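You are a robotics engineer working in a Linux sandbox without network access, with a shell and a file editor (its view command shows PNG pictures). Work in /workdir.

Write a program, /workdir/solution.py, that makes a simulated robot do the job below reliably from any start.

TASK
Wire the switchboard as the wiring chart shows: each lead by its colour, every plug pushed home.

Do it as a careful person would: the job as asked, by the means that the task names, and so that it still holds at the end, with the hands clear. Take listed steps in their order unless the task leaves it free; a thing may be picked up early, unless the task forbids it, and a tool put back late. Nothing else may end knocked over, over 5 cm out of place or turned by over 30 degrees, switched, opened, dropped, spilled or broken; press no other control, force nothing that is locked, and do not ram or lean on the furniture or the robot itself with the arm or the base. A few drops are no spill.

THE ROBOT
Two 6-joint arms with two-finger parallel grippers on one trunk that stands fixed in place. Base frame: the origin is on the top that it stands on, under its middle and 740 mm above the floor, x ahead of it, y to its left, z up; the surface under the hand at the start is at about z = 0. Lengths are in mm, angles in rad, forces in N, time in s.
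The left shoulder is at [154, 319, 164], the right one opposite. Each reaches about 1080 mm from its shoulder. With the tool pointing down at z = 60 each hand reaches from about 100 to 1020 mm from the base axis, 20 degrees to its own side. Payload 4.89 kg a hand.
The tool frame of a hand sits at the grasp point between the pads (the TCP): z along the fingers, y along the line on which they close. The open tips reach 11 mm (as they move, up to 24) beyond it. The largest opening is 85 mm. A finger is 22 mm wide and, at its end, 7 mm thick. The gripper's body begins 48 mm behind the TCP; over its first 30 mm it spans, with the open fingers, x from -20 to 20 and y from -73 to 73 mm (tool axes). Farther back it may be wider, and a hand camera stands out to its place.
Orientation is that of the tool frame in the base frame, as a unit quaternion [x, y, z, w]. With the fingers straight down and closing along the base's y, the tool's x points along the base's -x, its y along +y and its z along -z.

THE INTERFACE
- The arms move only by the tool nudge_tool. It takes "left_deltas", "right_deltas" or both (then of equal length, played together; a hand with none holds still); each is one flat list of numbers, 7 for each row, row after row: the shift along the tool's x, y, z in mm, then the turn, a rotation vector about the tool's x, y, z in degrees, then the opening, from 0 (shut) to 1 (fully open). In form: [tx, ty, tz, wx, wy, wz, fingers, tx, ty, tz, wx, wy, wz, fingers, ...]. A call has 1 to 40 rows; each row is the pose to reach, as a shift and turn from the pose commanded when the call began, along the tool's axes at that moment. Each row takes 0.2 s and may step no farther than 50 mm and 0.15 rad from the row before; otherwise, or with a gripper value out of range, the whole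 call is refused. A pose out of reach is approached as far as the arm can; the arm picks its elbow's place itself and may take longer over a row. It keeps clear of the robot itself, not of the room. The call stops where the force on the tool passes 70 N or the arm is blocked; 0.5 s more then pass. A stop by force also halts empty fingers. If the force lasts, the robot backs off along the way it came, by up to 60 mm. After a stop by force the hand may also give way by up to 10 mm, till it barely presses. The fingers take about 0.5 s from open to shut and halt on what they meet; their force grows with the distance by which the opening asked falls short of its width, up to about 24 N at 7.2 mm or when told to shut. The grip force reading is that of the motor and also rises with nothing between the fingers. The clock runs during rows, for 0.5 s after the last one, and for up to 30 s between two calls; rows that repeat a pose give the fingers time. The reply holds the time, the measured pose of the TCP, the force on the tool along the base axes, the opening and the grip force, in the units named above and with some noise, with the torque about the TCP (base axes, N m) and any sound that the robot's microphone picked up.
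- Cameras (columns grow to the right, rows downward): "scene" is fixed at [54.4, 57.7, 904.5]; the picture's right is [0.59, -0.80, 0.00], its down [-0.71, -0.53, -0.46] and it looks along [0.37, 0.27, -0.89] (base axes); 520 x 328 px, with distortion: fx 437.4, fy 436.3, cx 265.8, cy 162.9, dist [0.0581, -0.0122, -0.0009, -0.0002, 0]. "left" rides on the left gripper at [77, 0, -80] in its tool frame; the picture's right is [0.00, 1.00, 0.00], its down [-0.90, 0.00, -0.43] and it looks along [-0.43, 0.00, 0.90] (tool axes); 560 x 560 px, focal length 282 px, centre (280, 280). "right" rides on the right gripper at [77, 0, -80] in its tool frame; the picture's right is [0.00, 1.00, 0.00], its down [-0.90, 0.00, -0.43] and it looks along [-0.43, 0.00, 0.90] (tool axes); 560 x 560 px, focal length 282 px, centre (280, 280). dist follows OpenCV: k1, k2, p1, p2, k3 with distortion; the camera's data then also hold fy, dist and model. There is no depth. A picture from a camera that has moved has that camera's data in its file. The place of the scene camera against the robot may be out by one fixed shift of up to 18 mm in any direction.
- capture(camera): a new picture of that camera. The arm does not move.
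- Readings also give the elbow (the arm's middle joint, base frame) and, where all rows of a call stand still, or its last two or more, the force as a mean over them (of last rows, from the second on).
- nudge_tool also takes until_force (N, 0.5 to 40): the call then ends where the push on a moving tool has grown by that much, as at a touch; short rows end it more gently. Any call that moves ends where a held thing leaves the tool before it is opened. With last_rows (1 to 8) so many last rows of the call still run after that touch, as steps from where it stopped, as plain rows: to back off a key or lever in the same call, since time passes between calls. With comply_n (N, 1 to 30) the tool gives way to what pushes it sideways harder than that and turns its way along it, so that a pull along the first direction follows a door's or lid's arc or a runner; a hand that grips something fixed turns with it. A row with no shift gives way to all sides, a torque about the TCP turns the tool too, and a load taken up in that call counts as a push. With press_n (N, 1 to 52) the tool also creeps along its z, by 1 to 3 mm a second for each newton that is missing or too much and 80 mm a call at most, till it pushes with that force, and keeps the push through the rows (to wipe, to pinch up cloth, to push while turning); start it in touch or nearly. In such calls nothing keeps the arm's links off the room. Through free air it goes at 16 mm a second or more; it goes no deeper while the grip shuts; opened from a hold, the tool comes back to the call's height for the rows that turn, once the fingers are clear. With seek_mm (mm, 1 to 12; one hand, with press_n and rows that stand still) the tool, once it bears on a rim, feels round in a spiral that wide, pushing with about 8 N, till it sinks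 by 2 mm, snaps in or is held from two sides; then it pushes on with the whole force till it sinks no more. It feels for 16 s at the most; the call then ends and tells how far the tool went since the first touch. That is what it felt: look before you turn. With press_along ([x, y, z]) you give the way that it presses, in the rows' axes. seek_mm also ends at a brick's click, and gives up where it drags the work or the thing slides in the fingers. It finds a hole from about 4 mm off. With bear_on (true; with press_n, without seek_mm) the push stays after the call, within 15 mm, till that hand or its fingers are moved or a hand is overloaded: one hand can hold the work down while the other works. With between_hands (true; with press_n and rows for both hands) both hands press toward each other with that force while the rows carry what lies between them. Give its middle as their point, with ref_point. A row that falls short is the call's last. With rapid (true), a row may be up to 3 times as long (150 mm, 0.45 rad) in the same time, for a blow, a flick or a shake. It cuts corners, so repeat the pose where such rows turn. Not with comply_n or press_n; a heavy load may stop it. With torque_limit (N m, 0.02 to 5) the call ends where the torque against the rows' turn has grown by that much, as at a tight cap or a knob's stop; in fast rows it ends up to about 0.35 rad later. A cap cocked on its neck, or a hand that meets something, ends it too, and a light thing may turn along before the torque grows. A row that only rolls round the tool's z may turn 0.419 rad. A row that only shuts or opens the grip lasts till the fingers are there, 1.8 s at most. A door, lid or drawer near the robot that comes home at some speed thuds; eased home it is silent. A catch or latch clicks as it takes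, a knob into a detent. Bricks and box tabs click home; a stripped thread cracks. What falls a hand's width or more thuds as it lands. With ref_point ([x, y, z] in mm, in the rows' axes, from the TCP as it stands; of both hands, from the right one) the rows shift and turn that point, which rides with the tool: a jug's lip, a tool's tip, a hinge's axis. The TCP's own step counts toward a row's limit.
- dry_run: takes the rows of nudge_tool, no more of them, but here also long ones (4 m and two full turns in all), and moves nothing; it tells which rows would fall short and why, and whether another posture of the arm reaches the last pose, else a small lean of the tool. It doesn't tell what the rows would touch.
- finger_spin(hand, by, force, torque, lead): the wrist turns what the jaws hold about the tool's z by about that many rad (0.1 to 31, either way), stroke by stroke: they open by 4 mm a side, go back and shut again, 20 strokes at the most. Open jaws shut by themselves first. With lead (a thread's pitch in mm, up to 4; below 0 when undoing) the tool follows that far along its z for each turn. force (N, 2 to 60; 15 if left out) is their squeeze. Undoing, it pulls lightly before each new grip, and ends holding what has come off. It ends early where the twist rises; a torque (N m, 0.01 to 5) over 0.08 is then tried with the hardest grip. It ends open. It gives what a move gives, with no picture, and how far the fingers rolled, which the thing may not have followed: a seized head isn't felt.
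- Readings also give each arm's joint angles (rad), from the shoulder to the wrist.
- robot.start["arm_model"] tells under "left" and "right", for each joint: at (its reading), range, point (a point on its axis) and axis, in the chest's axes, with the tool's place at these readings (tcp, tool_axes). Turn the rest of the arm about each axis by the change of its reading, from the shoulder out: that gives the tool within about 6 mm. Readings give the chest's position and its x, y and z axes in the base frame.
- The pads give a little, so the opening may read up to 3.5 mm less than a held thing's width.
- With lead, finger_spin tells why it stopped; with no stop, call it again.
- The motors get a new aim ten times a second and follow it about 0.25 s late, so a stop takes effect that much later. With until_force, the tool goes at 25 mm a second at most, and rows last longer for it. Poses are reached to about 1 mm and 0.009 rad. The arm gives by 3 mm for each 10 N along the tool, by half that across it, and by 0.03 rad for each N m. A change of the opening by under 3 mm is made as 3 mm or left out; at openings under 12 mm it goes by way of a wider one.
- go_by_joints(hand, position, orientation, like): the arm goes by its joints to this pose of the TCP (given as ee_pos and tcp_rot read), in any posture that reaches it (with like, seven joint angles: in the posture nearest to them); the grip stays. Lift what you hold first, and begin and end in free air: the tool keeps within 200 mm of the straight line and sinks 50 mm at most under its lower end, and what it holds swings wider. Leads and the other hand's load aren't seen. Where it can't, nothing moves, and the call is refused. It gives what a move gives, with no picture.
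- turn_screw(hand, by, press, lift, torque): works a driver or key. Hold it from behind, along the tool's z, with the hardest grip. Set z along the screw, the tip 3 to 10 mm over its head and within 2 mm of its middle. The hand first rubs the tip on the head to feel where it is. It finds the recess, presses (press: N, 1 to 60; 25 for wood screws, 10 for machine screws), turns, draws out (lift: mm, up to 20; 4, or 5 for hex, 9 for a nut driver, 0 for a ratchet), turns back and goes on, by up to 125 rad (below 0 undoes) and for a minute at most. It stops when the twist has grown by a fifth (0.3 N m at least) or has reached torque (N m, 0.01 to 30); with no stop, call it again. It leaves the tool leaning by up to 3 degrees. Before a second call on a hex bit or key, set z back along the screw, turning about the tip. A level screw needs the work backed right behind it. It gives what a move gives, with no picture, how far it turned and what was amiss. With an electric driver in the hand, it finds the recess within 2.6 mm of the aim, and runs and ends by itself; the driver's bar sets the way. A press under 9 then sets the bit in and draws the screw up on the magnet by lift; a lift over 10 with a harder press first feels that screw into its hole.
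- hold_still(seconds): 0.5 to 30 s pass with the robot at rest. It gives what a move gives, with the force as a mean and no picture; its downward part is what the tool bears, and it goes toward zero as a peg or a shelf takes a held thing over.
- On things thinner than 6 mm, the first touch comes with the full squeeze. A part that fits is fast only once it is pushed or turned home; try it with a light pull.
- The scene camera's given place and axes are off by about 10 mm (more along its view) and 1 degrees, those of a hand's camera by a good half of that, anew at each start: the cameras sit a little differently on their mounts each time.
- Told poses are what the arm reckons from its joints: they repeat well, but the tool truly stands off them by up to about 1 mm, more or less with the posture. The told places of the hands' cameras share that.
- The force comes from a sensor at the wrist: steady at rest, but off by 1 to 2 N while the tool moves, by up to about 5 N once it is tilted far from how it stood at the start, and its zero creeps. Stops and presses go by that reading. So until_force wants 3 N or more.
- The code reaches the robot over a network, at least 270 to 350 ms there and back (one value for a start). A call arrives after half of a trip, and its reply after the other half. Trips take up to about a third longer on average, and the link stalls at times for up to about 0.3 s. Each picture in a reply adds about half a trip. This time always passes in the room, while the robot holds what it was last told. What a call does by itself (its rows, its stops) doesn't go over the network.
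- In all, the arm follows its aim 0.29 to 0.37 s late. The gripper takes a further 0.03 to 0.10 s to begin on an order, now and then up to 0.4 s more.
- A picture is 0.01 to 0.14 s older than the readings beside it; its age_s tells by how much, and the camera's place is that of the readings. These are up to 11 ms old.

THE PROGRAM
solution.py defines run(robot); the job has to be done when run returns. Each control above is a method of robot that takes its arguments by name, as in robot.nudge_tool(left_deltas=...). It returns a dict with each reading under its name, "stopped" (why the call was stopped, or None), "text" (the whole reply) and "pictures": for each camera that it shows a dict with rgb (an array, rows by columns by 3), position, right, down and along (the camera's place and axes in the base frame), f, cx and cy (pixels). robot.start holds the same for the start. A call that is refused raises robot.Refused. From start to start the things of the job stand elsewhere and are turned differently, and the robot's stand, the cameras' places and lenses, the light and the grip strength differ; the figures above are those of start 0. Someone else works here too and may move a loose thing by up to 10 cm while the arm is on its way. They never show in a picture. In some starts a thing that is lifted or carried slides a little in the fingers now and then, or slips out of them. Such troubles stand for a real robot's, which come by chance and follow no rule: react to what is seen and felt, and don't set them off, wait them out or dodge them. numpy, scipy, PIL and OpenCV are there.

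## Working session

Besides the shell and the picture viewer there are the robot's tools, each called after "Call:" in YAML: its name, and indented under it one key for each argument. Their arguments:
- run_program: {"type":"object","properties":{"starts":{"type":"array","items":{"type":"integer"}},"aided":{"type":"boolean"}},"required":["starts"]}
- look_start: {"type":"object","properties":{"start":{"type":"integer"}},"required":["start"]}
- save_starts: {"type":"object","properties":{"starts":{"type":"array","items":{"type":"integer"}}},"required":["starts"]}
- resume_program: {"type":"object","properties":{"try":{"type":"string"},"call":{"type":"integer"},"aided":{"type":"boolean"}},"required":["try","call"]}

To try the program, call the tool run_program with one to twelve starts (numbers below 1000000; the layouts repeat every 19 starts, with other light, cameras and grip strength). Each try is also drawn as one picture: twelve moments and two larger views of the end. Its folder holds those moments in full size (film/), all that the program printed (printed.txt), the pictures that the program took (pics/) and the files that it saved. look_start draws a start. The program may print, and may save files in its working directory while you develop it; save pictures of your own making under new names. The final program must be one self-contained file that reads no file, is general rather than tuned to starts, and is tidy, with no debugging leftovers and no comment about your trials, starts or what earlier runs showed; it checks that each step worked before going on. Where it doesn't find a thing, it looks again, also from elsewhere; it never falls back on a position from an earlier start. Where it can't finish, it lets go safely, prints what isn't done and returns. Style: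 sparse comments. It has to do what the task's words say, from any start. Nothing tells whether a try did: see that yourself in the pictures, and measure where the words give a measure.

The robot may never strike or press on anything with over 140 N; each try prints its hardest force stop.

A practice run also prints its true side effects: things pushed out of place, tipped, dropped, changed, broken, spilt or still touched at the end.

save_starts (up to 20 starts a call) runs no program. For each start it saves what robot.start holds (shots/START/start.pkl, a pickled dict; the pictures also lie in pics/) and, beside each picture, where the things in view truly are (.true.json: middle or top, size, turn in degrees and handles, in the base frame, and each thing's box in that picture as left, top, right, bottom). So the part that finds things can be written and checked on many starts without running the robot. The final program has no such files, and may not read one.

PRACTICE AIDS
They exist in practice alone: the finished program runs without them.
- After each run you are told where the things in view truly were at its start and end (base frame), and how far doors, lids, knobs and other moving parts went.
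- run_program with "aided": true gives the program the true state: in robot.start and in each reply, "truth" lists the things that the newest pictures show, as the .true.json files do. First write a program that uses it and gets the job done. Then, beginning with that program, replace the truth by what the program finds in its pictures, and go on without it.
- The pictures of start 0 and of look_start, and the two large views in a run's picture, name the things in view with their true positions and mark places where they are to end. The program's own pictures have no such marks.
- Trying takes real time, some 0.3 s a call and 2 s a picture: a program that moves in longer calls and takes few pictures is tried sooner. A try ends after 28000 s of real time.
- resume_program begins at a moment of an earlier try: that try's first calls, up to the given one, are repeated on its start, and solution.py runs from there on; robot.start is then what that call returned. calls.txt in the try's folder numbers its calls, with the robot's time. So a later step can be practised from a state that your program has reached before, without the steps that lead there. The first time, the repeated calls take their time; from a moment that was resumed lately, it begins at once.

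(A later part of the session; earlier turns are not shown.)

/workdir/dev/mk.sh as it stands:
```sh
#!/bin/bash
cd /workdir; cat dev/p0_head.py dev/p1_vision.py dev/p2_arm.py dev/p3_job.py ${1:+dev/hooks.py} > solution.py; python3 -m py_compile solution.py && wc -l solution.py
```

```bash
cd /workdir && cat dev/p3_job.py
```

```text
def grip_pose(target, grip):
    """The tool's pose for a grip on a plug or a piece of cord, with the fingers no lower than the table."""
    R = orient(heading_of(target.axis) + grip.turn, grip.tilt, grip.roll)
    tips = lattice([-FINGER_HALF_WIDTH, FINGER_HALF_WIDTH], np.array([-1, 1]) * (grip.opening / 2 + FINGER_THICKNESS),
                   [FINGER_REACH]).reshape(-1, 3)
    point = target.centre - grip.back * target.axis
    depth = max(17.0, (-(tips @ R.T)[:, 2].min() - point[2]) / -R[2, 2])
    return point - depth * R[:, 2], R


def in_the_way(points, p, R, opening):
    """How many of the points lie between the fingers or where they come down."""
    q = (points - p) @ R
    return int(((np.abs(q[:, 0]) < FINGER_HALF_WIDTH + 1) & (q[:, 2] < FINGER_REACH)
                & (np.abs(q[:, 1]) < opening / 2 + FINGER_THICKNESS + 1)).sum())


def tilt_of(held):
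    """The tool's tilt at which a held plug is level."""
    return float(np.degrees(np.arctan2(held.axis[2], -held.axis[0])))


def finger_gap(held):
    """The room left between the fingers and the module once a held plug is home."""
    R = orient(0, tilt_of(held))
    front = R @ (held.centre + BODY_HALF * held.axis)
    edge = np.array([[-FINGER_HALF_WIDTH, 0, z] for z in np.arange(FINGER_REACH, -25, -2)]) @ R.T - front
    return -edge[edge[:, 2] < MODULE_HEIGHT - SOCKET_HEIGHT, 0].max(initial=-99.0)


def side_of(plug, partner):
    """How far the lead's other plug lies to the left of this one's axis."""
    return float(np.cross(plug.axis, partner.centre - plug.centre)[2])


def fit_to_push(held, gap=1.5):
    return 8 < held.centre[2] < 24 and -13 < tilt_of(held) < 26 and finger_gap(held) > gap


class Job:
    """Looks, makes one move with one lead, and looks again, till all plugs are home."""

    def __init__(self, robot):
        self.robot = robot
        self.arm = Arm(robot, "left")
        self.mount, self.white = np.zeros(6), None
        self.sockets = self.wiring = None
        self.undone = ["nothing is wired"]
        self.doubtful = set()  # sockets whose plug was left without snapping home
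        self.firm = set()  # sockets whose plug was pushed home after the last lead was moved
        self.pushed = Counter()
        self.misses = []
        self.parked, self.restarts, self.failures = Counter(), Counter(), Counter()

    def look(self):
        view = View(self.robot.capture(camera="left")["pictures"]["left"], self.mount)
        if self.white is not None:
            view.set_labels(self.white, self.arm.p, self.arm.R, self.arm.width)
        return view

    def place(self, back, left, height):
        """A point given from the middle of the row of sockets."""
        return self.sockets.mean(axis=0) * [1, 1, 0] - back * self.inward + left * self.left + height * UP

    def depth_of(self, points):
        """How far points lie back from the sockets."""
        return (self.place(0, 0, 0) - points) @ self.inward

    def look_from(self, stations):
        """Views from those of the stations (back, left, height, heading, tilt) that the hand can get to."""
        self.arm.opening = 85.0
        views = []
        for *where, heading, tilt in stations:
            path = self.arm.route([(self.place(*where), orient(self.facing + heading, tilt))])
            if path:
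                self.arm.follow(path)
                views.append(self.look())
        return views

    def find_board(self):
        arm = self.arm
        for ahead, aside, height, tilt in ((290, -160, 175, 30), (260, -130, 200, 25), (260, -230, 210, 25),
                                           (310, -70, 220, 20), (330, -160, 240, 35), (290, -330, 220, 25)):
            arm.hub = arm.base + [ahead - 20, aside - 30, 0]
            path = arm.route([(arm.base * [1, 1, 0] + [ahead, aside, height], orient(0, tilt))])
            if not path:
                continue
            arm.follow(path)
            first = self.look()
            row = find_sockets(first)
            if row is None:
                continue
            self.set_sockets(row)
            views = [first] + self.look_from([(60, 100, 140, 30, 10), (60, 80, 140, -35, 10), (60, 20, 110, 0, -8),
                                              (60, -100, 140, -35, 10), (60, -100, 140, 35, 10), (50, -90, 120, 0, 35)])
            try:
                self.mount, row = calibrate(views, row)
            except Trouble:
                continue
            self.set_sockets(row)
            for view in views:
                view.set_mount(self.mount)
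            self.white = table_white(views, row)
            return
        raise Trouble("the switchboard was not found")

    def set_sockets(self, row):
        self.sockets = row
        self.left = unit(row[0] - row[-1])
        self.inward = np.cross(self.left, UP)
        self.facing = heading_of(self.inward)
        self.arm.hub = self.place(100, -25, 0)

    def find_wiring(self):
        for station in ((40, 0, 300, 0, 50), (20, 50, 280, 0, 45), (20, -60, 280, 0, 45), (60, 0, 330, 0, 40)):
            for view in self.look_from([station]):
                self.wiring = read_chart(view)
                if self.wiring:
                    return
        raise Trouble("the chart could not be read")

    def map_table(self):
        """Finds the open table, the wall on its left, and how high the hand has to stay elsewhere."""
        views = self.look_from([(100, 155, 260, 0, 0), (160, 60, 250, 0, -15), (50, 0, 230, 0, 0),
                                (100, -255, 260, 0, 0), (210, -230, 250, 0, -15)])
        middle = self.place(0, 0, 0)
        self.cells = lattice(middle[0] + np.arange(-420, 140, 2), middle[1] + np.arange(-440, 380, 2), [0])[:, :, 0]
        back, left = self.depth_of(self.cells), (self.cells - middle) @ self.left
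        board = (back < 9) & (np.abs(left) < SOCKET_ROW[0] + 45)
        self.table = table_map(views, self.cells) & ~board
        rows = np.abs(back[:, back.shape[1] // 2] - 130) < 90
        self.arm.wall = np.median(np.where(self.table, self.cells[..., 1], -np.inf)[rows].max(axis=1)) + 4
        self.heights = np.select([self.table, self.cells[..., 1] > self.arm.wall - 4, board & (back > 0),
                                  board & (back > -20), board], [0, 1000, 14, MODULE_HEIGHT + 3, 90], UNKNOWN_HEIGHT)
        self.heights = ndimage.maximum_filter(self.heights, size=5)

    def hand_is_clear(self, p, R, scene):
        """Whether the hand at this pose keeps off all that stands on the table, and off the plugs that are in."""
        sections = np.concatenate([np.linspace(a, b, 6) for a, b in zip(HAND_SECTIONS, HAND_SECTIONS[1:])])
        points = p + np.concatenate([lattice(np.linspace(a, b, 5), [-w, -0.6 * w, 0.6 * w, w], [z]).reshape(-1, 3)
                                     for a, b, w, z in sections]) @ R.T
        index = np.clip(np.rint((points - self.cells[0, 0])[:, :2] / 2).astype(int), 0, np.array(self.table.shape) - 1)
        heights = self.heights[index[:, 0], index[:, 1]]
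        for plug in scene.seated.values():
            offset = points - plug.centre
            over = (np.abs(offset @ self.left) < BODY_RADIUS + 4) & (offset @ self.inward > -30)
            heights = np.where(over, np.maximum(heights, SOCKET_HEIGHT + BODY_RADIUS + 4), heights)
        return not np.any((heights > 0) & (points[:, 2] < heights))

    def survey(self):
        """Finds all plugs; where one is missing, looks from more places."""
        stations = [(130, 145, 220, 0, 0), (50, 0, 230, 0, 0), (150, -165, 220, 0, 0)]
        nearest_first = stations if (self.arm.p - self.place(0, 0, 0)) @ self.left > 0 else stations[::-1]
        views = self.look_from(nearest_first)
        scene = self.read_scene(views)
        for more in ([(190, -230, 250, 0, -15), (160, 60, 250, 0, -15)],
                     [(60, 160, 170, 30, 0), (60, 0, 170, -30, 0), (60, -170, 170, -30, 0)]):
            if len(scene.seated) + len(scene.loose) < len(self.sockets):
                views = views + self.look_from(more)
                scene = self.read_scene(views)
        return scene

    def read_scene(self, views):
        seated, proud, loose = {}, set(), []
        for k, colour in enumerate(self.wiring):
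            plug, out = plug_in_socket(views, colour, self.sockets[k], self.inward)
            if plug:
                seated[k] = plug
                if k in self.doubtful or out > 3.5 + 1.5 * self.pushed[k]:
                    proud.add(k)
        allowed = ndimage.binary_dilation(self.table, iterations=4) & (self.cells[..., 1] < self.arm.wall - 14)
        for colour in COLOURS:
            own = [plug for plug in seated.values() if plug.colour == colour]
            if len(own) < 2:
                loose += [settled(plug) for plug in find_plugs(views, self.cells, allowed, colour, own)]
        self.firm &= set(seated) - proud
        done = self.firm if len(seated) == len(self.sockets) else set(seated) - proud
        self.undone = [f"the {colour} plug for socket {k + 1} from the left is not home"
                       for k, colour in enumerate(self.wiring) if k not in done]
        return Scene(views, seated, proud, loose)

    def sockets_of(self, colour):
        return [k for k, own in enumerate(self.wiring) if own == colour]

    def is_short(self, colour):
        return np.ptp(SOCKET_ROW[self.sockets_of(colour)]) < 200

    def tasks(self, scene):
        """The groups of sockets still to be filled: both of a short lead's, or one of a long lead's."""
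        groups = []
        for colour in COLOURS:
            pair = self.sockets_of(colour)
            groups += [pair] if self.is_short(colour) else [pair[:1], pair[1:]]
        return [group for group in groups if any(k not in scene.seated for k in group)]

    def covers(self, task, point):
        """Whether the cord will hang over a point once the task's sockets are filled."""
        margin = 22 if len(task) == 2 else 35
        along = (point - self.place(0, 0, 0)) @ self.left
        return self.depth_of(point) < 140 and SOCKET_ROW[task[-1]] - margin < along < SOCKET_ROW[task[0]] + margin

    def plugs_for(self, task, scene):
        """The loose plugs that can serve a task, each with its socket, in the order in which they go in best."""
        colour = self.wiring[task[0]]
        empty = [k for k in self.sockets_of(colour) if k not in scene.seated]
        plugs = sorted((p for p in scene.loose if p.colour == colour), key=lambda p: -p.centre @ self.left)
        if len(plugs) == 2 and self.is_short(colour) and side_of(*plugs) > side_of(*plugs[::-1]):
            plugs.reverse()
        if len(plugs) == len(empty):
            pairs = list(zip(plugs, empty))
        else:
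            pairs = [(p, min(empty, key=lambda k: np.linalg.norm(self.sockets[k] - p.centre))) for p in plugs]
        pairs = [(p, k) for p, k in pairs if k in task]
        leftward = sum((self.sockets[k] - p.centre) @ self.left for p, k in pairs) > 0
        return pairs if leftward else pairs[::-1]

    def advance(self, scene):
        """Makes the next move. No cord is to end up over plugs that have yet to be picked up."""
        self.firm.clear()
        for task in self.tasks(scene):
            if self.partner_astray(task, scene) and self.may_start_over(task, scene):
                return self.start_over(task, scene)
        tasks = [task for task in self.tasks(scene) if self.plugs_for(task, scene)]
        if not tasks:
            raise Trouble("a plug was not found")

        def covered(task):
            return [p for p in scene.loose if p.colour != self.wiring[task[0]] and self.covers(task, p.centre)]

        def waits_for(task, other):
            return (task[0] < other[0] < task[-1]
                    or any(p is q for p in covered(task) for q, _ in self.plugs_for(other, scene)))

        short = [task for task in tasks if len(task) == 2]
        free = [task for task in tasks if not any(waits_for(task, other) for other in tasks)]
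        ready = ([task for task in short if any(k in scene.seated for k in task)]
                 + [task for task in free if task in short]
                 + [task for task in free if any(waits_for(other, task) for other in short)])
        if not ready:
            movable = [task for task in short if self.parked[self.wiring[task[0]]] < 3
                       and any(waits_for(other, task) for other in tasks)]
            if movable:
                task = max(movable, key=lambda t: min(np.linalg.norm(self.sockets[k] - p.centre)
                                                      for p, k in self.plugs_for(t, scene)))
                return self.park(task, scene)
        task = min(ready + free + tasks, key=lambda t: self.failures[t[0]] // 4)
        self.failures[task[0]] += 1
        self.wire(task, scene)

    def partner_astray(self, task, scene):
        """Whether a short lead is in at one end, and its other plug is not seen on the side of its socket."""
        filled = [k for k in task if k in scene.seated]
        return bool(filled) and not any(
            (plug.centre - self.sockets[filled[0]]) @ unit(self.sockets[k] - self.sockets[filled[0]]) > 5
            for plug, k in self.plugs_for(task, scene))

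    def may_start_over(self, task, scene):
        return any(k in scene.seated for k in task) and self.restarts[task[0]] < 4

    def start_over(self, task, scene):
        """Draws a short lead's first plug again, lifts the whole lead free and puts the plug back."""
        arm = self.arm
        self.restarts[task[0]] += 1
        k = next(k for k in task if k in scene.seated)
        held = self.grip_seated(scene.seated[k], 3, 3.5)
        arm.go(arm.p - 30 * self.inward, step=4.0)
        self.insert(held, self.hang_before(task, held, k), scene)

    def wire(self, task, scene):
        pairs = self.plugs_for(task, scene)
        trouble, index, grip = self.easiest([plug for plug, _ in pairs], scene)
        plug, k = pairs[index]
        if trouble > CLUTTER_LIMIT and self.may_start_over(task, scene):
            return self.start_over(task, scene)
        if trouble > CLUTTER_LIMIT and self.move_by_cord(plug, scene):
            return
        held = self.pick(plug, grip, scene)
        if not (self.holds(held) and fit_to_push(held)):
            return self.lay_aside(held, plug, scene)
        if len(task) == 2 and not any(j in scene.seated for j in task):
            trails_well = index == 0 and len(pairs) == 2 and np.linalg.norm(pairs[1][0].centre - self.sockets[k]) < 260
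            if not trails_well or touches_others(scene.views, self.cells, plug.colour):
                k = self.hang_before(task, held, k)
        self.insert(held, k, scene)

    def park(self, task, scene):
        """Lays a short lead down behind the places where the cords will hang."""
        pairs = self.plugs_for(task, scene)
        self.parked[self.wiring[task[0]]] += 1
        trouble, index, grip = self.easiest([plug for plug, _ in pairs], scene)
< truncated lines 291-303 >
..."""
        arm = self.arm
        start, heading = arm.p, heading_of(-arm.R[:, 0])
        for last, share, first in itertools.product((0, 15, 30), (0.0, 0.3, 0.6, 1.0), (0, 15, 30)):
            stops = ((start + share * (point - start), orient(heading), first), (point, orient(self.facing, tilt), last))
            path = [(p * [1, 1, 0] + HANGING_HEIGHT * UP, turned(R, self.inward, lean)) for p, R, lean in stops]
            if arm.can_follow(path):
                arm.follow(path, 15.0)
                return last == 0
        return False

    def hang_before(self, task, held, k):
        """Hangs the held lead in front of its sockets, and tells which of them suits the way it bends."""
        arm = self.arm
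        if self.hang(self.place(60, SOCKET_ROW[task].mean(), 0), tilt_of(held)):
            bend = cord_bend(self.look(), Plug(held.colour, arm.p + arm.R @ held.centre, arm.R @ held.axis))
            if abs(bend) > 4:
                k = task[1] if bend > 0 else task[0]
            arm.travel(self.place(60, SOCKET_ROW[k] + (-60 if k == task[0] else 60), HANGING_HEIGHT), arm.R, 8.0)
        return k

    def free_spot(self, plug, held, R, scene, back=60, trail=()):
        """The tool's place for laying a held plug near where it was, clear of all else and easy to reach.

        It lies at least back from the sockets, with open table at the offsets where the lead will trail.
        """
        labels = np.array([view.labels_at(self.cells + 2 * UP) for view in scene.views])
        others = ((labels < BARE) & (labels != COLOURS.index(plug.colour))).any(axis=0)
        room = 2 * ndimage.distance_transform_edt(self.table & ~others)
        allowed = (self.table & (np.linalg.norm((self.cells - self.arm.base)[..., :2], axis=2) > 270)
                   & (self.cells[..., 1] < self.arm.wall - 110) & (self.depth_of(self.cells) > back))
        for other in scene.loose + list(scene.seated.values()):
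            distance = np.linalg.norm((self.cells - other.centre)[..., :2], axis=2)
            allowed &= distance > (35 if np.linalg.norm(other.centre - plug.centre) > 10 else 20)
        for k, other in scene.seated.items():
            pair = self.sockets_of(other.colour)
            toward = (self.cells - other.centre) @ unit(self.sockets[sum(pair) - k] - self.sockets[k])
            if other.colour == plug.colour and self.is_short(plug.colour):
                allowed &= (toward > 45) & (np.linalg.norm(self.cells - other.centre, axis=2) < 170)
            allowed &= (np.abs(toward) > 40) | (self.depth_of(self.cells) > 155)
        cost = np.linalg.norm(self.cells - plug.centre, axis=2) + 8 * np.clip(28 - room, 0, None)
        margin = 2 * ndimage.distance_transform_edt(self.table)
        for offset in trail:
            allowed &= ndimage.shift(margin, -offset[:2] / 2, order=0) > 45
            cost += 3 * np.clip(28 - ndimage.shift(room, -offset[:2] / 2, order=0), 0, None)
        tried = []
        for spot in self.cells[allowed][np.argsort(cost[allowed])]:
            if len(tried) < 80 and all(np.linalg.norm(spot - other) > 18 for other in tried):
                tried.append(spot)
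                p = spot + BODY_RADIUS * UP - R @ held.centre
                p[2] = FINGER_REACH
                if self.hand_is_clear(p, R, scene) and self.arm.route([(p + 70 * UP, R), (p, R)]):
                    return p
        raise Trouble("there is no room to lay the lead")

    def put_down(self, p, R):
        self.arm.travel(p + 70 * UP, R, 20.0)
        self.arm.feel(p - 3 * UP, R)
        self.release()

    def lay_aside(self, held, plug, scene):
        """Lays a plug that is not held well, or is held by its cord, where a good grip can be had."""
        heading = heading_of(self.arm.R @ held.axis)
        R = orient(heading - np.clip(heading - self.facing, -30, 30), np.clip(tilt_of(held), -10, 20))
        self.put_down(self.free_spot(plug, held, R, scene), R)

    def release(self):
        arm = self.arm
        arm.set_fingers(22.0)
        arm.go(arm.p + max(TRAVEL_HEIGHT - arm.p[2], 55.0) * UP)

    def missed_at(self, target):
        """The grips that have failed on what lies at this place."""
        return [grip for point, grip in self.misses if np.linalg.norm(point - target.centre) < 12]

    def plan_grip(self, target, scene, cord=False):
        """The best grip that the hand can get to, and how much speaks against it."""
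        clutter = clutter_around(scene.views, target, 2.5 if cord else BODY_RADIUS)
        missed = self.missed_at(target)
        options = []
        for tilt, roll in itertools.product((0, 6, 12, 20, -5, -10, -20, -30),
                                            (0,) if cord else (0, 5, 10, 15, 21, -5, -10, -15, -21)):
            for back, opening, turn in (((0, 16, 0), (0, 18, 12), (0, 18, -12)) if cord else
                                        ((3, 22, 0), (3, 17.5, 0), (7, 22, 0), (7, 17.5, 0), (11, 18, 0), (-5, 18, 0),
                                         (4, 23, 9), (4, 23, -9))):
                grip = Grip(back, opening, turn, tilt, roll)
                p, R = grip_pose(target, grip)
                held = Plug(target.colour, R.T @ (target.centre - p), R.T @ target.axis)
                if held.centre[2] < (26.5 if cord else 24.5) and grip not in missed:
                    trouble = in_the_way(clutter, p, R, opening) + 25 * (not cord and not fit_to_push(held, 3.0))
                    strain = 0.6 * abs(tilt) + abs(roll) + 0.04 * roll ** 2 + abs(turn) + abs(back - 3) + (opening < 20)
                    options.append((trouble + strain, trouble + 0.6 * CLUTTER_LIMIT * len(missed), grip))
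        no_way = set()
        for _, trouble, grip in sorted(options):
            p, R = grip_pose(target, grip)
            if grip[2:] not in no_way and self.hand_is_clear(p, R, scene):
                if self.arm.route([(p + 70 * UP, R), (p, R)]):
                    return grip, trouble
                no_way.add(grip[2:])
        return None, np.inf

    def easiest(self, plugs, scene):
        """The first of the plugs that lies free, else the least hindered: its trouble, index and grip."""
        plans = []
        for index, plug in enumerate(plugs):
            grip, trouble = self.plan_grip(plug, scene)
            plans.append((trouble, index, grip))
            if trouble < CLUTTER_LIMIT / 2:
                break
        return min(plans)

    def pick(self, plug, grip, scene):
        """Picks a plug up from the table, and tells how it is held."""
        if grip is None:
            raise Trouble("a plug is out of reach")
        arm = self.arm
        p, R = grip_pose(plug, grip)
        arm.opening = grip.opening
        arm.travel(p + 70 * UP, R, then=[(p, R)])
        view = self.look()
        self.misses.append((plug.centre, grip))
        if likeness(fit_plug(plug, [view], np.array([1.5, 1.5, 1, 5, 3])), [view]) < 0.62:
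            raise Trouble("the plug is not where it was seen")
        plug = settled(fit_plug(plug, scene.views + [view], np.array([5, 5, 2, 15, 5])))
        p, R = grip_pose(plug, grip)
        self.close_on(p, R, grip, plug.centre, 25.0)
        if not 10.5 < arm.width < 14.2:
            raise Trouble("the fingers did not close on the plug alone")
        held = self.in_hand(plug)
        arm.go(arm.p + 65 * UP, R, 15.0)
        if arm.width < 10.5:
            raise Trouble("the plug has slipped out")
        self.misses.pop()
        return held

    def close_on(self, p, R, grip, point, deepest, force=3.5):
        """Feels its way down beside a point, and shuts the fingers if it lies between them."""
        arm = self.arm
        arm.go(p + 42 * UP, R)
        arm.settle(p + 42 * UP, R)
        on_table = point[2] < 8.5
        touched = arm.feel(p - 3 * UP * on_table, R, force)
        if (point - arm.p) @ R[:, 2] > deepest + 5 * abs(R[2, 1]):
            raise Trouble("a finger came down on something")
        if touched and on_table and abs(grip.roll) > 5:
            arm.opening = 15.5  # the lower finger rises as it closes, so follow it down
            arm.nudge([(arm.p - (0.6 + 5 * abs(R[2, 1])) * UP, R)] * 2)
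        arm.set_fingers(0.0)

    def in_hand(self, plug):
        """A plug's pose in the tool frame once the fingers have shut on it."""
        R = self.arm.R
        return Plug(plug.colour, R.T @ (plug.centre - self.arm.p) * [1, 0, 1], unit(R.T @ plug.axis * [1, 0, 1]))

    def holds(self, held):
        """Whether a new picture shows the plug in the hand where it was gripped."""
        arm = self.arm
        view = self.look()
        plug = Plug(held.colour, arm.p + arm.R @ held.centre, arm.R @ held.axis)
        seen = fit_plug(plug, [view], np.array([3, 0.3, 0.01, 0.1, 0.1]), arm.R[:, 1])
        if arm.width < 1:
            raise Trouble("the plug has slipped out")
        return likeness(seen, [view]) > 0.55 and np.linalg.norm(seen.centre - plug.centre) < 4.5

    def move_by_cord(self, plug, scene):
        """Takes a plug's cord and lays the plug where it can be gripped; tells whether there was a way to."""
        arm = self.arm
        for piece in cord_pieces(scene.views, self.cells, plug):
            grip, trouble = self.plan_grip(piece, scene, cord=True)
            if trouble < CLUTTER_LIMIT / 2:
                p, R = grip_pose(piece, grip)
                self.misses.append((piece.centre, grip))
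                arm.opening = grip.opening
                arm.travel(p + 70 * UP, R, then=[(p, R)])
                self.close_on(p, R, grip, piece.centre, 27.0)
                if not 0.5 < arm.width < 6:
                    raise Trouble("the fingers did not close on the cord alone")
                held = Plug(plug.colour, R.T @ (plug.centre - arm.p), np.array([-1.0, 0.0, 0.0]))
                arm.go(arm.p + 65 * UP, R, 15.0)
                self.lay_aside(held, plug, scene)
                return True
        return False

    def socket_pose(self, held, k, roll, gap):
        """The tool's pose with the held plug's pin on a socket's axis, a gap before it."""
        R = turned(orient(self.facing, tilt_of(held)), self.inward, roll)
        return self.sockets[k] - gap * self.inward - R @ (held.centre + PIN_TIP * held.axis), R

    def insert(self, held, k, scene):
        arm = self.arm
        for roll in (0, 5, 10, 15):
            p, R = self.socket_pose(held, k, roll, 9)
            path = arm.route([(p - 20 * self.inward + 35 * UP, R), (p, R), (p + 21 * self.inward, R)])
            if path:
                break
        else:
            raise Trouble("the hand has no clear way to the socket")
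        arm.follow(path[:-1], 22.0)
        for search in ({}, {"seek_mm": 4}, {"seek_mm": 8}):
            if not self.holds(held):
                break
            arm.settle(p, R)
            arm.feel(p + 15 * self.inward, R, 4.0, 1.0)
            snapped = bool(search) and arm.press(self.inward, 20, **search)
            snapped = arm.press(self.inward, 21) or snapped
            if snapped or (arm.p - p) @ self.inward > 9 + 5:
                return self.leave_plug(k, snapped or self.rock(k))
            arm.ease()
            arm.go(p, R, 8.0)
        arm.go(arm.p - 20 * self.inward + 35 * UP)
        self.lay_aside(held, Plug(held.colour, self.place(100, SOCKET_ROW[k], BODY_RADIUS), self.inward), scene)

    def rock(self, k):
        """Tries other slants for a plug whose pin is in but does not snap home; tells whether it then did."""
        arm = self.arm
        arm.ease()
        p, R = arm.p, arm.R
        for angle in (-5, -10, 5, 0):
            arm.go(self.sockets[k] + turned(p - self.sockets[k], self.left, angle), turned(R, self.left, angle))
            if arm.press(self.inward, 25):
                return True
            arm.ease()
        return False

    def leave_plug(self, k, pushed_home):
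        """Lets go of a plug that was pushed in, and looks whether it is home."""
        self.arm.ease()
        self.release()
        plug, out = plug_in_socket([self.look()], self.wiring[k], self.sockets[k], self.inward)
        if pushed_home and plug and out < 2.0 + self.pushed[k]:
            self.doubtful.discard(k)
            self.firm.add(k)
        else:
            self.doubtful.add(k)

    def grip_seated(self, plug, back, force):
        """Grips a plug that sticks in its socket, and tells how it is held."""
        arm = self.arm
        for roll in (0, 5, 10, 15):
            grip = Grip(back, 20, 0, 0, roll)
            p, R = grip_pose(plug, grip)
            path = arm.route([(p + 55 * UP, R), (p, R), (p + 10 * self.inward, R), (p - 30 * self.inward, R)])
            if path:
                arm.opening = grip.opening
                arm.follow(path[:-3])
                self.close_on(p, R, grip, plug.centre, 22.0, force)
                if arm.width < 10.5:
                    raise Trouble("the fingers did not close on the plug")
                return self.in_hand(plug)
        raise Trouble("the hand has no clear way to the socket")

    def push_again(self, k, plug):
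        self.pushed[k] += 1
        self.grip_seated(plug, 4 if self.pushed[k] % 2 else 7, 2.0 + 2.0 * self.pushed[k])
        self.arm.press(self.inward, 25)
        self.leave_plug(k, True)

    def recover(self):
        """Sets down what the hand may hold, opens it and takes it up."""
        arm = self.arm
        try:
            if arm.opening == 0 and arm.width > 1 and arm.p[2] > 70:
                arm.feel(arm.p * [1, 1, 0] + 45 * UP, arm.R)
            if arm.opening == 0:
                arm.set_fingers(22.0)
            if arm.p[2] < TRAVEL_HEIGHT:
                arm.go(arm.p * [1, 1, 0] + TRAVEL_HEIGHT * UP)
        except (Trouble, self.robot.Refused):
            pass

    def run(self):
        other = Arm(self.robot, "right")
        other.go([other.p[0] - 30, -230.0, max(other.p[2], 350.0)])
        self.find_board()
        self.find_wiring()
        self.map_table()
        for _ in range(45):
            try:
                scene = self.survey()
                all_in = len(scene.seated) == len(self.sockets)
                # Moving one lead may tug at the others, so at the end each plug gets another push.
                due = [k for k in scene.seated if k in scene.proud or all_in and k not in self.firm]
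                due = [k for k in due if self.pushed[k] < 5]
                if all_in and not due:
                    return
                for k in sorted(due, key=lambda k: (self.pushed[k], -k)):
                    self.push_again(k, scene.seated[k])
                if not due:
                    self.advance(scene)
            except (Trouble, self.robot.Refused):
                self.recover()
        self.survey()


def run(robot):
    job = Job(robot)
    try:
        job.run()
    except (Trouble, robot.Refused) as trouble:
        print("Stopped:", trouble)
        job.recover()
    for item in job.undone:
        print("Not done:", item)
```

```bash
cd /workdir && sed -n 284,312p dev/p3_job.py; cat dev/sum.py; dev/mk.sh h
```

```text
        self.insert(held, k, scene)

    def park(self, task, scene):
        """Lays a short lead down behind the places where the cords will hang."""
        pairs = self.plugs_for(task, scene)
        self.parked[self.wiring[task[0]]] += 1
        trouble, index, grip = self.easiest([plug for plug, _ in pairs], scene)
        plug, k = pairs[index]
        if trouble > CLUTTER_LIMIT and self.move_by_cord(plug, scene):
            return
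        held = self.pick(plug, grip, scene)
        side = self.left * (-1 if k == task[0] else 1)  # the lead keeps its bend, and lands that way
        trail = [aside * side - back * self.inward for back, aside in ((60, 0), (100, 70), (60, 150), (0, 150))]
        R = orient(self.facing, tilt_of(held))
        p = self.free_spot(plug, held, R, scene, 170, trail)
        self.hang(p + 100 * side - 10 * self.inward, tilt_of(held))
        self.put_down(p, R)

    def hang(self, point, tilt):
        """Lifts the held lead clear of the others and takes it over a point; tells whether the hand is upright."""
        arm = self.arm
        start, heading = arm.p, heading_of(-arm.R[:, 0])
        for last, share, first in itertools.product((0, 15, 30), (0.0, 0.3, 0.6, 1.0), (0, 15, 30)):
            stops = ((start + share * (point - start), orient(heading), first), (point, orient(self.facing, tilt), last))
            path = [(p * [1, 1, 0] + HANGING_HEIGHT * UP, turned(R, self.inward, lean)) for p, R, lean in stops]
            if arm.can_follow(path):
                arm.follow(path, 15.0)
                return last == 0
        return False
import sys,glob,re,pickle,numpy as np
S=dict(zip((460,410,340,290,220,170,100,50),'brown blue brown red red yellow yellow blue'.split()))
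for d in sorted(glob.glob('/workdir/runs/%s_start*'%sys.argv[1]),key=lambda d:int(d.split('start')[1])):
    try: T=open(d+'/out.txt').read().split('\n')
    except Exception as e: print(d,'no out'); continue
    n=lambda w:sum(w in l for l in T)
    print('==',d.split('/')[-1],'wire',n('> wire'),'park',n('> park'),'again',n('> push_again'),'cord',n('> move_by_cord'),'aside',n('> lay_aside'),'seek',n('seek_mm'),'wide',n('5 views'),[l[:11]+(' NOT DONE' if len(l)>20 else '') for l in T if l.startswith('END')]); shown=0
    for i,l in enumerate(T):
        if '!!' in l:
            shown+=1
            if shown<7: print('   ',i,l.strip()[:150])
        m=re.search(r'holds held\(([-\d.]+),([-\d.]+),t([-\d]+)\).*TRUE held\(([-\d.]+),([-\d.]+),t([-\d]+)\)',l)
        if m and '!!' not in l:
            a=np.array(m.groups(),float); e=a[3:]-a[:3]
            if abs(e[0])>2.5 or abs(e[1])>2 or abs(e[2])>3: print('   ',i,'hold err',l.strip()[:120])
    try:
        L=pickle.load(open(d+'/log.pkl','rb')); P={}
        for e in L[-3:]:
            for t in e['truth'] or []:
                if t['name'].endswith('plug'): P[round(t['centre'][1],-1)]=t
        bad=[(t['name'],t['centre'],t['yaw'],t['tilt']) for y,t in P.items() if not(S.get(y)==t['name'].split()[0] and t['centre'][0]>=417 and abs(t['centre'][2]-36)<=1 and abs(t['yaw']%180-90)<=2)]
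        if P and (bad or len(P)!=8): print('    FINAL',len(P),bad)
    except Exception as e: print(e)
1262 solution.py
```

Call:
run_program:
  starts: [26,102,5120,47,28,45]
  aided: true

```text
start 26: the program ran to its end; ended at 615 s after 395 calls; force stops 0; side effects: none; picture: runs/017_start26/film.png
truly, at the start (base frame, mm): brown lead middle [240.0, 91.0, 6.0]; brown plug middle [265.0, 167.0, 10.0], turned -43.0 degrees; brown plug middle [318.0, 117.0, 6.0], turned -47.0 degrees; red lead middle [256.0, 380.0, 3.0]; red plug middle [334.0, 396.0, 6.0], turned -104.0 degrees; red plug middle [318.0, 330.0, 6.0], turned -103.0 degrees; yellow lead middle [285.0, 201.0, 3.0]; yellow plug middle [348.0, 251.0, 6.0], turned -77.0 degrees; yellow plug middle [363.0, 184.0, 6.0], turned -77.0 degrees; blue lead middle [233.0, 199.0, 2.0]; blue plug middle [328.0, 442.0, 6.0], turned -82.0 degrees; blue plug middle [395.0, -3.0, 6.0], turned -82.0 degrees; pump plunger middle [430.0, -95.0, 60.0], turned -90.0 degrees; wiring chart middle [633.0, 250.0, 132.0], turned -91.0 degrees; pump barrel middle [360.0, -95.0, 52.0], turned -90.0 degrees; leaflet middle [629.0, -265.0, 133.0], turned -90.0 degrees
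truly, at the end (base frame, mm): brown lead middle [349.0, 401.0, 28.0]; brown plug middle [417.0, 460.0, 36.0], turned -90.0 degrees; brown plug middle [417.0, 340.0, 36.0], turned -90.0 degrees; red lead middle [345.0, 255.0, 30.0]; red plug middle [417.0, 290.0, 36.0], turned -90.0 degrees; red plug middle [417.0, 220.0, 36.0], turned -91.0 degrees; yellow lead middle [345.0, 135.0, 30.0]; yellow plug middle [417.0, 170.0, 36.0], turned -90.0 degrees; yellow plug middle [417.0, 100.0, 36.0], turned -91.0 degrees; blue lead middle [271.0, 216.0, 10.0]; blue plug middle [417.0, 410.0, 36.0], turned -90.0 degrees; blue plug middle [417.0, 50.0, 36.0], turned -90.0 degrees; dip tube middle [285.0, -95.0, 57.0], turned -90.0 degrees; pump barrel middle [360.0, -95.0, 52.0], turned -90.0 degrees; leaflet middle [629.0, -265.0, 133.0], turned -90.0 degrees; pump plunger middle [430.0, -95.0, 60.0], turned -90.0 degrees

start 102: the program ran to its end; ended at 586 s after 393 calls; force stops 0; side effects: none; picture: runs/017_start102/film.png
truly, at the start (base frame, mm): brown lead middle [240.0, 91.0, 6.0]; brown plug middle [265.0, 167.0, 10.0], turned -43.0 degrees; brown plug middle [318.0, 117.0, 6.0], turned -47.0 degrees; red lead middle [256.0, 380.0, 3.0]; red plug middle [334.0, 396.0, 6.0], turned -104.0 degrees; red plug middle [318.0, 330.0, 6.0], turned -103.0 degrees; yellow lead middle [285.0, 201.0, 3.0]; yellow plug middle [348.0, 251.0, 6.0], turned -77.0 degrees; yellow plug middle [363.0, 184.0, 6.0], turned -77.0 degrees; blue lead middle [233.0, 199.0, 2.0]; blue plug middle [328.0, 442.0, 6.0], turned -82.0 degrees; blue plug middle [395.0, -3.0, 6.0], turned -82.0 degrees; pump barrel middle [360.0, -95.0, 52.0], turned -90.0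 degrees; pump plunger middle [430.0, -95.0, 60.0], turned -90.0 degrees; dip tube middle [285.0, -95.0, 57.0], turned -90.0 degrees; wiring chart middle [633.0, 250.0, 132.0], turned -91.0 degrees
truly, at the end (base frame, mm): brown lead middle [349.0, 401.0, 28.0]; brown plug middle [417.0, 460.0, 36.0], turned -91.0 degrees; brown plug middle [417.0, 340.0, 36.0], turned -90.0 degrees; red lead middle [345.0, 255.0, 29.0]; red plug middle [417.0, 290.0, 36.0], turned -90.0 degrees; red plug middle [417.0, 220.0, 36.0], turned -90.0 degrees; yellow lead middle [345.0, 135.0, 29.0]; yellow plug middle [417.0, 170.0, 36.0], turned -90.0 degrees; yellow plug middle [417.0, 100.0, 36.0], turned -90.0 degrees; blue lead middle [271.0, 216.0, 10.0]; blue plug middle [417.0, 410.0, 36.0], turned -90.0 degrees; blue plug middle [417.0, 50.0, 36.0], turned -90.0 degrees; dip tube middle [285.0, -95.0, 57.0], turned -90.0 degrees; pump barrel middle [360.0, -95.0, 52.0], turned -90.0 degrees; pump plunger middle [430.0, -95.0, 60.0], turned -90.0 degrees; starch bottle middle [310.0, -245.0, 64.0], turned -90.0 degrees

start 5120: the program ran to its end; ended at 640 s after 447 calls; force stops 0; side effects: none; picture: runs/017_start5120/film.png
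truly, at the start (base frame, mm): brown lead middle [318.0, 117.0, 3.0]; brown plug middle [386.0, 159.0, 6.0], turned -84.0 degrees; brown plug middle [393.0, 91.0, 6.0], turned -84.0 degrees; red lead middle [285.0, 429.0, 5.0]; red plug middle [360.0, 415.0, 6.0], turned -127.0 degrees; red plug middle [326.0, 359.0, 6.0], turned -126.0 degrees; yellow lead middle [311.0, 254.0, 3.0]; yellow plug middle [374.0, 304.0, 6.0], turned -77.0 degrees; yellow plug middle [389.0, 238.0, 6.0], turned -77.0 degrees; blue lead middle [250.0, 241.0, 3.0]; blue plug middle [363.0, 469.0, 7.0], turned -84.0 degrees; blue plug middle [393.0, 14.0, 6.0], turned -90.0 degrees; pump plunger middle [430.0, -95.0, 60.0], turned -90.0 degrees; pump barrel middle [360.0, -95.0, 52.0], turned -90.0 degrees; dip tube middle [285.0, -95.0, 57.0], turned -90.0 degrees; wiring chart middle [638.0, 255.0, 132.0], turned -90.0 degrees
truly, at the end (base frame, mm): brown lead middle [349.0, 400.0, 27.0]; brown plug middle [417.0, 340.0, 36.0], turned -90.0 degrees; red lead middle [345.0, 257.0, 32.0]; red plug middle [417.0, 290.0, 36.0], turned -90.0 degrees; red plug middle [417.0, 220.0, 36.0], turned -90.0 degrees; yellow lead middle [345.0, 135.0, 29.0]; yellow plug middle [417.0, 170.0, 36.0], turned -90.0 degrees; yellow plug middle [417.0, 100.0, 36.0], turned -91.0 degrees; blue lead middle [271.0, 237.0, 11.0]; blue plug middle [417.0, 410.0, 36.0], turned -90.0 degrees; blue plug middle [417.0, 50.0, 36.0], turned -90.0 degrees; dip tube middle [285.0, -95.0, 57.0], turned -90.0 degrees; pump barrel middle [360.0, -95.0, 52.0], turned -90.0 degrees; pump plunger middle [430.0, -95.0, 60.0], turned -90.0 degrees; leaflet middle [629.0, -265.0, 133.0], turned -90.0 degrees; starch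 bottle middle [310.0, -245.0, 64.0], turned -90.0 degrees

start 47: the program ran to its end; ended at 716 s after 478 calls; force stops 0; side effects: none; picture: runs/017_start47/film.png
truly, at the start (base frame, mm): brown lead middle [318.0, 117.0, 3.0]; brown plug middle [386.0, 159.0, 6.0], turned -84.0 degrees; brown plug middle [393.0, 91.0, 6.0], turned -84.0 degrees; red lead middle [285.0, 429.0, 5.0]; red plug middle [360.0, 416.0, 6.0], turned -127.0 degrees; red plug middle [326.0, 359.0, 6.0], turned -126.0 degrees; yellow lead middle [311.0, 255.0, 3.0]; yellow plug middle [374.0, 304.0, 6.0], turned -77.0 degrees; yellow plug middle [389.0, 238.0, 6.0], turned -77.0 degrees; blue lead middle [250.0, 241.0, 3.0]; blue plug middle [363.0, 469.0, 7.0], turned -84.0 degrees; blue plug middle [393.0, 14.0, 6.0], turned -90.0 degrees; pump plunger middle [430.0, -95.0, 60.0], turned -90.0 degrees; pump barrel middle [360.0, -95.0, 52.0], turned -90.0 degrees; wiring chart middle [638.0, 255.0, 132.0], turned -90.0 degrees; leaflet middle [629.0, -265.0, 133.0], turned -90.0 degrees
truly, at the end (base frame, mm): brown lead middle [349.0, 402.0, 27.0]; brown plug middle [417.0, 460.0, 36.0], turned -91.0 degrees; brown plug middle [417.0, 340.0, 36.0], turned -90.0 degrees; red lead middle [359.0, 239.0, 34.0]; red plug middle [416.0, 221.0, 35.0], turned -94.0 degrees; red plug middle [417.0, 290.0, 36.0], turned -90.0 degrees; yellow lead middle [345.0, 136.0, 28.0]; yellow plug middle [417.0, 170.0, 36.0], turned -90.0 degrees; yellow plug middle [417.0, 100.0, 36.0], turned -91.0 degrees; blue lead middle [271.0, 236.0, 11.0]; blue plug middle [417.0, 410.0, 36.0], turned -90.0 degrees; blue plug middle [417.0, 50.0, 36.0], turned -90.0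 degrees; dip tube middle [285.0, -95.0, 57.0], turned -90.0 degrees; pump barrel middle [360.0, -95.0, 52.0], turned -90.0 degrees; leaflet middle [629.0, -265.0, 133.0], turned -90.0 degrees; pump plunger middle [430.0, -95.0, 60.0], turned -90.0 degrees

start 28: the program ran to its end; ended at 694 s after 463 calls; force stops 0; side effects: none; picture: runs/017_start28/film.png
truly, at the start (base frame, mm): brown lead middle [318.0, 117.0, 3.0]; brown plug middle [386.0, 159.0, 6.0], turned -84.0 degrees; brown plug middle [393.0, 91.0, 6.0], turned -84.0 degrees; red lead middle [285.0, 429.0, 5.0]; red plug middle [360.0, 416.0, 6.0], turned -127.0 degrees; red plug middle [326.0, 359.0, 6.0], turned -126.0 degrees; yellow lead middle [311.0, 255.0, 3.0]; yellow plug middle [374.0, 304.0, 6.0], turned -77.0 degrees; yellow plug middle [389.0, 238.0, 6.0], turned -77.0 degrees; blue lead middle [250.0, 241.0, 3.0]; blue plug middle [363.0, 469.0, 7.0], turned -84.0 degrees; blue plug middle [393.0, 14.0, 6.0], turned -90.0 degrees; pump plunger middle [430.0, -95.0, 60.0], turned -90.0 degrees; pump barrel middle [360.0, -95.0, 52.0], turned -90.0 degrees; dip tube middle [285.0, -95.0, 57.0], turned -90.0 degrees; wiring chart middle [638.0, 255.0, 132.0], turned -90.0 degrees
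truly, at the end (base frame, mm): brown lead middle [349.0, 401.0, 27.0]; brown plug middle [417.0, 460.0, 36.0], turned -90.0 degrees; brown plug middle [417.0, 340.0, 36.0], turned -91.0 degrees; red lead middle [362.0, 237.0, 41.0]; red plug middle [417.0, 220.0, 36.0], turned -91.0 degrees; red plug middle [417.0, 290.0, 36.0], turned -90.0 degrees; yellow lead middle [345.0, 135.0, 28.0]; yellow plug middle [417.0, 170.0, 36.0], turned -90.0 degrees; yellow plug middle [417.0, 100.0, 36.0], turned -90.0 degrees; blue lead middle [271.0, 236.0, 11.0]; blue plug middle [417.0, 410.0, 36.0], turned -90.0 degrees; blue plug middle [417.0, 50.0, 36.0], turned -90.0 degrees; dip tube middle [285.0, -95.0, 57.0], turned -90.0 degrees; pump barrel middle [360.0, -95.0, 52.0], turned -90.0 degrees; pump plunger middle [430.0, -95.0, 60.0], turned -90.0 degrees; starch bottle middle [310.0, -245.0, 64.0], turned -90.0 degrees

start 45: the program ran to its end; ended at 883 s after 579 calls; force stops 0; side effects: none; picture: runs/017_start45/film.png
truly, at the start (base frame, mm): brown lead middle [240.0, 91.0, 6.0]; brown plug middle [265.0, 167.0, 10.0], turned -43.0 degrees; brown plug middle [318.0, 117.0, 6.0], turned -47.0 degrees; red lead middle [256.0, 380.0, 3.0]; red plug middle [334.0, 396.0, 6.0], turned -104.0 degrees; red plug middle [318.0, 330.0, 6.0], turned -103.0 degrees; yellow lead middle [285.0, 201.0, 3.0]; yellow plug middle [348.0, 251.0, 6.0], turned -77.0 degrees; yellow plug middle [363.0, 184.0, 6.0], turned -77.0 degrees; blue lead middle [233.0, 199.0, 2.0]; blue plug middle [328.0, 442.0, 6.0], turned -82.0 degrees; blue plug middle [395.0, -3.0, 6.0], turned -82.0 degrees; pump plunger middle [430.0, -95.0, 60.0], turned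 -90.0 degrees; pump barrel middle [360.0, -95.0, 52.0], turned -90.0 degrees; dip tube middle [285.0, -95.0, 57.0], turned -90.0 degrees; starch bottle middle [310.0, -245.0, 64.0], turned -90.0 degrees
truly, at the end (base frame, mm): brown lead middle [349.0, 400.0, 28.0]; brown plug middle [417.0, 460.0, 36.0], turned -90.0 degrees; brown plug middle [417.0, 340.0, 36.0], turned -91.0 degrees; red lead middle [345.0, 255.0, 29.0]; red plug middle [417.0, 290.0, 36.0], turned -90.0 degrees; red plug middle [417.0, 220.0, 36.0], turned -90.0 degrees; yellow lead middle [345.0, 135.0, 29.0]; yellow plug middle [417.0, 170.0, 36.0], turned -89.0 degrees; yellow plug middle [417.0, 100.0, 36.0], turned -91.0 degrees; blue lead middle [271.0, 215.0, 11.0]; blue plug middle [417.0, 410.0, 36.0], turned -90.0 degrees; blue plug middle [417.0, 50.0, 36.0], turned -91.0 degrees; dip tube middle [285.0, -95.0, 57.0], turned -90.0 degrees; pump barrel middle [360.0, -95.0, 52.0], turned -90.0 degrees; pump plunger middle [430.0, -95.0, 60.0], turned -90.0 degrees; starch bottle middle [310.0, -245.0, 64.0], turned -90.0 degrees
```

```bash
cd /workdir && python3 dev/sum.py 017; grep -h -A1 -E "bend|hanging" runs/017_*/out.txt | grep -E "bend|hang" | head -80
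```

```text
== 017_start26 wire 8 park 1 again 7 cord 0 aside 0 seek 0 wide 0 ['END cpu 44 ']
== 017_start28 wire 10 park 1 again 7 cord 1 aside 1 seek 0 wide 0 ['END cpu 54 ']
    32 hold err holds held(-2.1,17.8,t0) TRUE held(-4.8,18.6,t1) w12.0
    40 !!  heard: pop [382.2 221.2  52.2] ['start_over']
    44 hang_before 4->3 !! other socket
    49 start_over !! done
== 017_start45 wire 13 park 1 again 8 cord 0 aside 1 seek 0 wide 0 ['END cpu 66 ']
    61 hang_before 0->2 !! other socket
    72 !!  heard: pop [381.6 340.3  52.7] ['start_over']
    81 start_over !! done
    88 !!  heard: pop [382.3 340.3  53.2] ['start_over']
    97 start_over !! done
    104 !!  heard: pop [381.5 341.   53.1] ['start_over']
== 017_start47 wire 11 park 1 again 7 cord 1 aside 1 seek 0 wide 0 ['END cpu 56 ']
    40 !!  heard: pop [384.8 219.4  52.3] ['start_over']
    44 hang_before 4->3 !! other socket
    49 start_over !! done
    54 hold err holds held(-3.1,19.0,t-2) TRUE held(-4.2,17.6,t2) w12.0
    62 !! close_on Trouble('a finger came down on something') [328.5 198.1  34.3] 17.1
    FINAL 8 [('red plug', [416.0, 221.0, 35.0], -94.0, 92)]
== 017_start102 wire 8 park 1 again 7 cord 0 aside 0 seek 0 wide 0 ['END cpu 45 ']
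== 017_start5120 wire 9 park 1 again 7 cord 0 aside 0 seek 0 wide 0 ['END cpu 48 ']
    40 !!  heard: pop [383.2 219.8  53.3] ['start_over']
    49 start_over !! done
    54 hold err holds held(-2.5,17.8,t1) TRUE held(-5.2,18.0,t0) w12.7
     hanging [215.   23.  255.3] 
     hanging [369.6 400.2 254.1] 
     bend 2.0
    hang_before 0->0
     hanging [218.8  22.5 255.2] 
     hanging [370.8 399.7 255.9] 
     bend 3.0
    hang_before 0->0
     hanging [244.   50.5 255.2] 
     hanging [368.  255.1 254.6] 
     bend -11.0
     hang_before 4->3 !! other socket
     hanging [368.2 400.  255.8] 
     bend 3.0
    hang_before 0->0
     hanging [217.5  24.  256.1] 
     hanging [370.4 401.1 253.8] 
     bend 7.0
    hang_before 0->2 !! other socket
     hanging [371.4 400.8 255.4] 
     bend 5.0
     hang_before 2->2
     hanging [369.6 400.5 255.2] 
     bend 4.0
     hang_before 2->2
     hanging [370.8 400.7 254.7] 
     bend 5.0
     hang_before 2->2
     hanging [369.9 401.3 255.2] 
     bend 5.0
     hang_before 2->2
     hanging [246.   51.1 256.4] 
     hanging [370.7 254.3 255.4] 
     bend -10.0
     hang_before 4->3 !! other socket
     hanging [370.7 399.6 254.2] 
     bend 2.0
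    hang_before 0->0
     hanging [244.2  52.5 254.8] 
     hanging [369.  256.9 254.8] 
     bend -4.0
     hang_before 4->4
     hanging [369.  400.3 255.7] 
     bend 2.0
    hang_before 0->0
```

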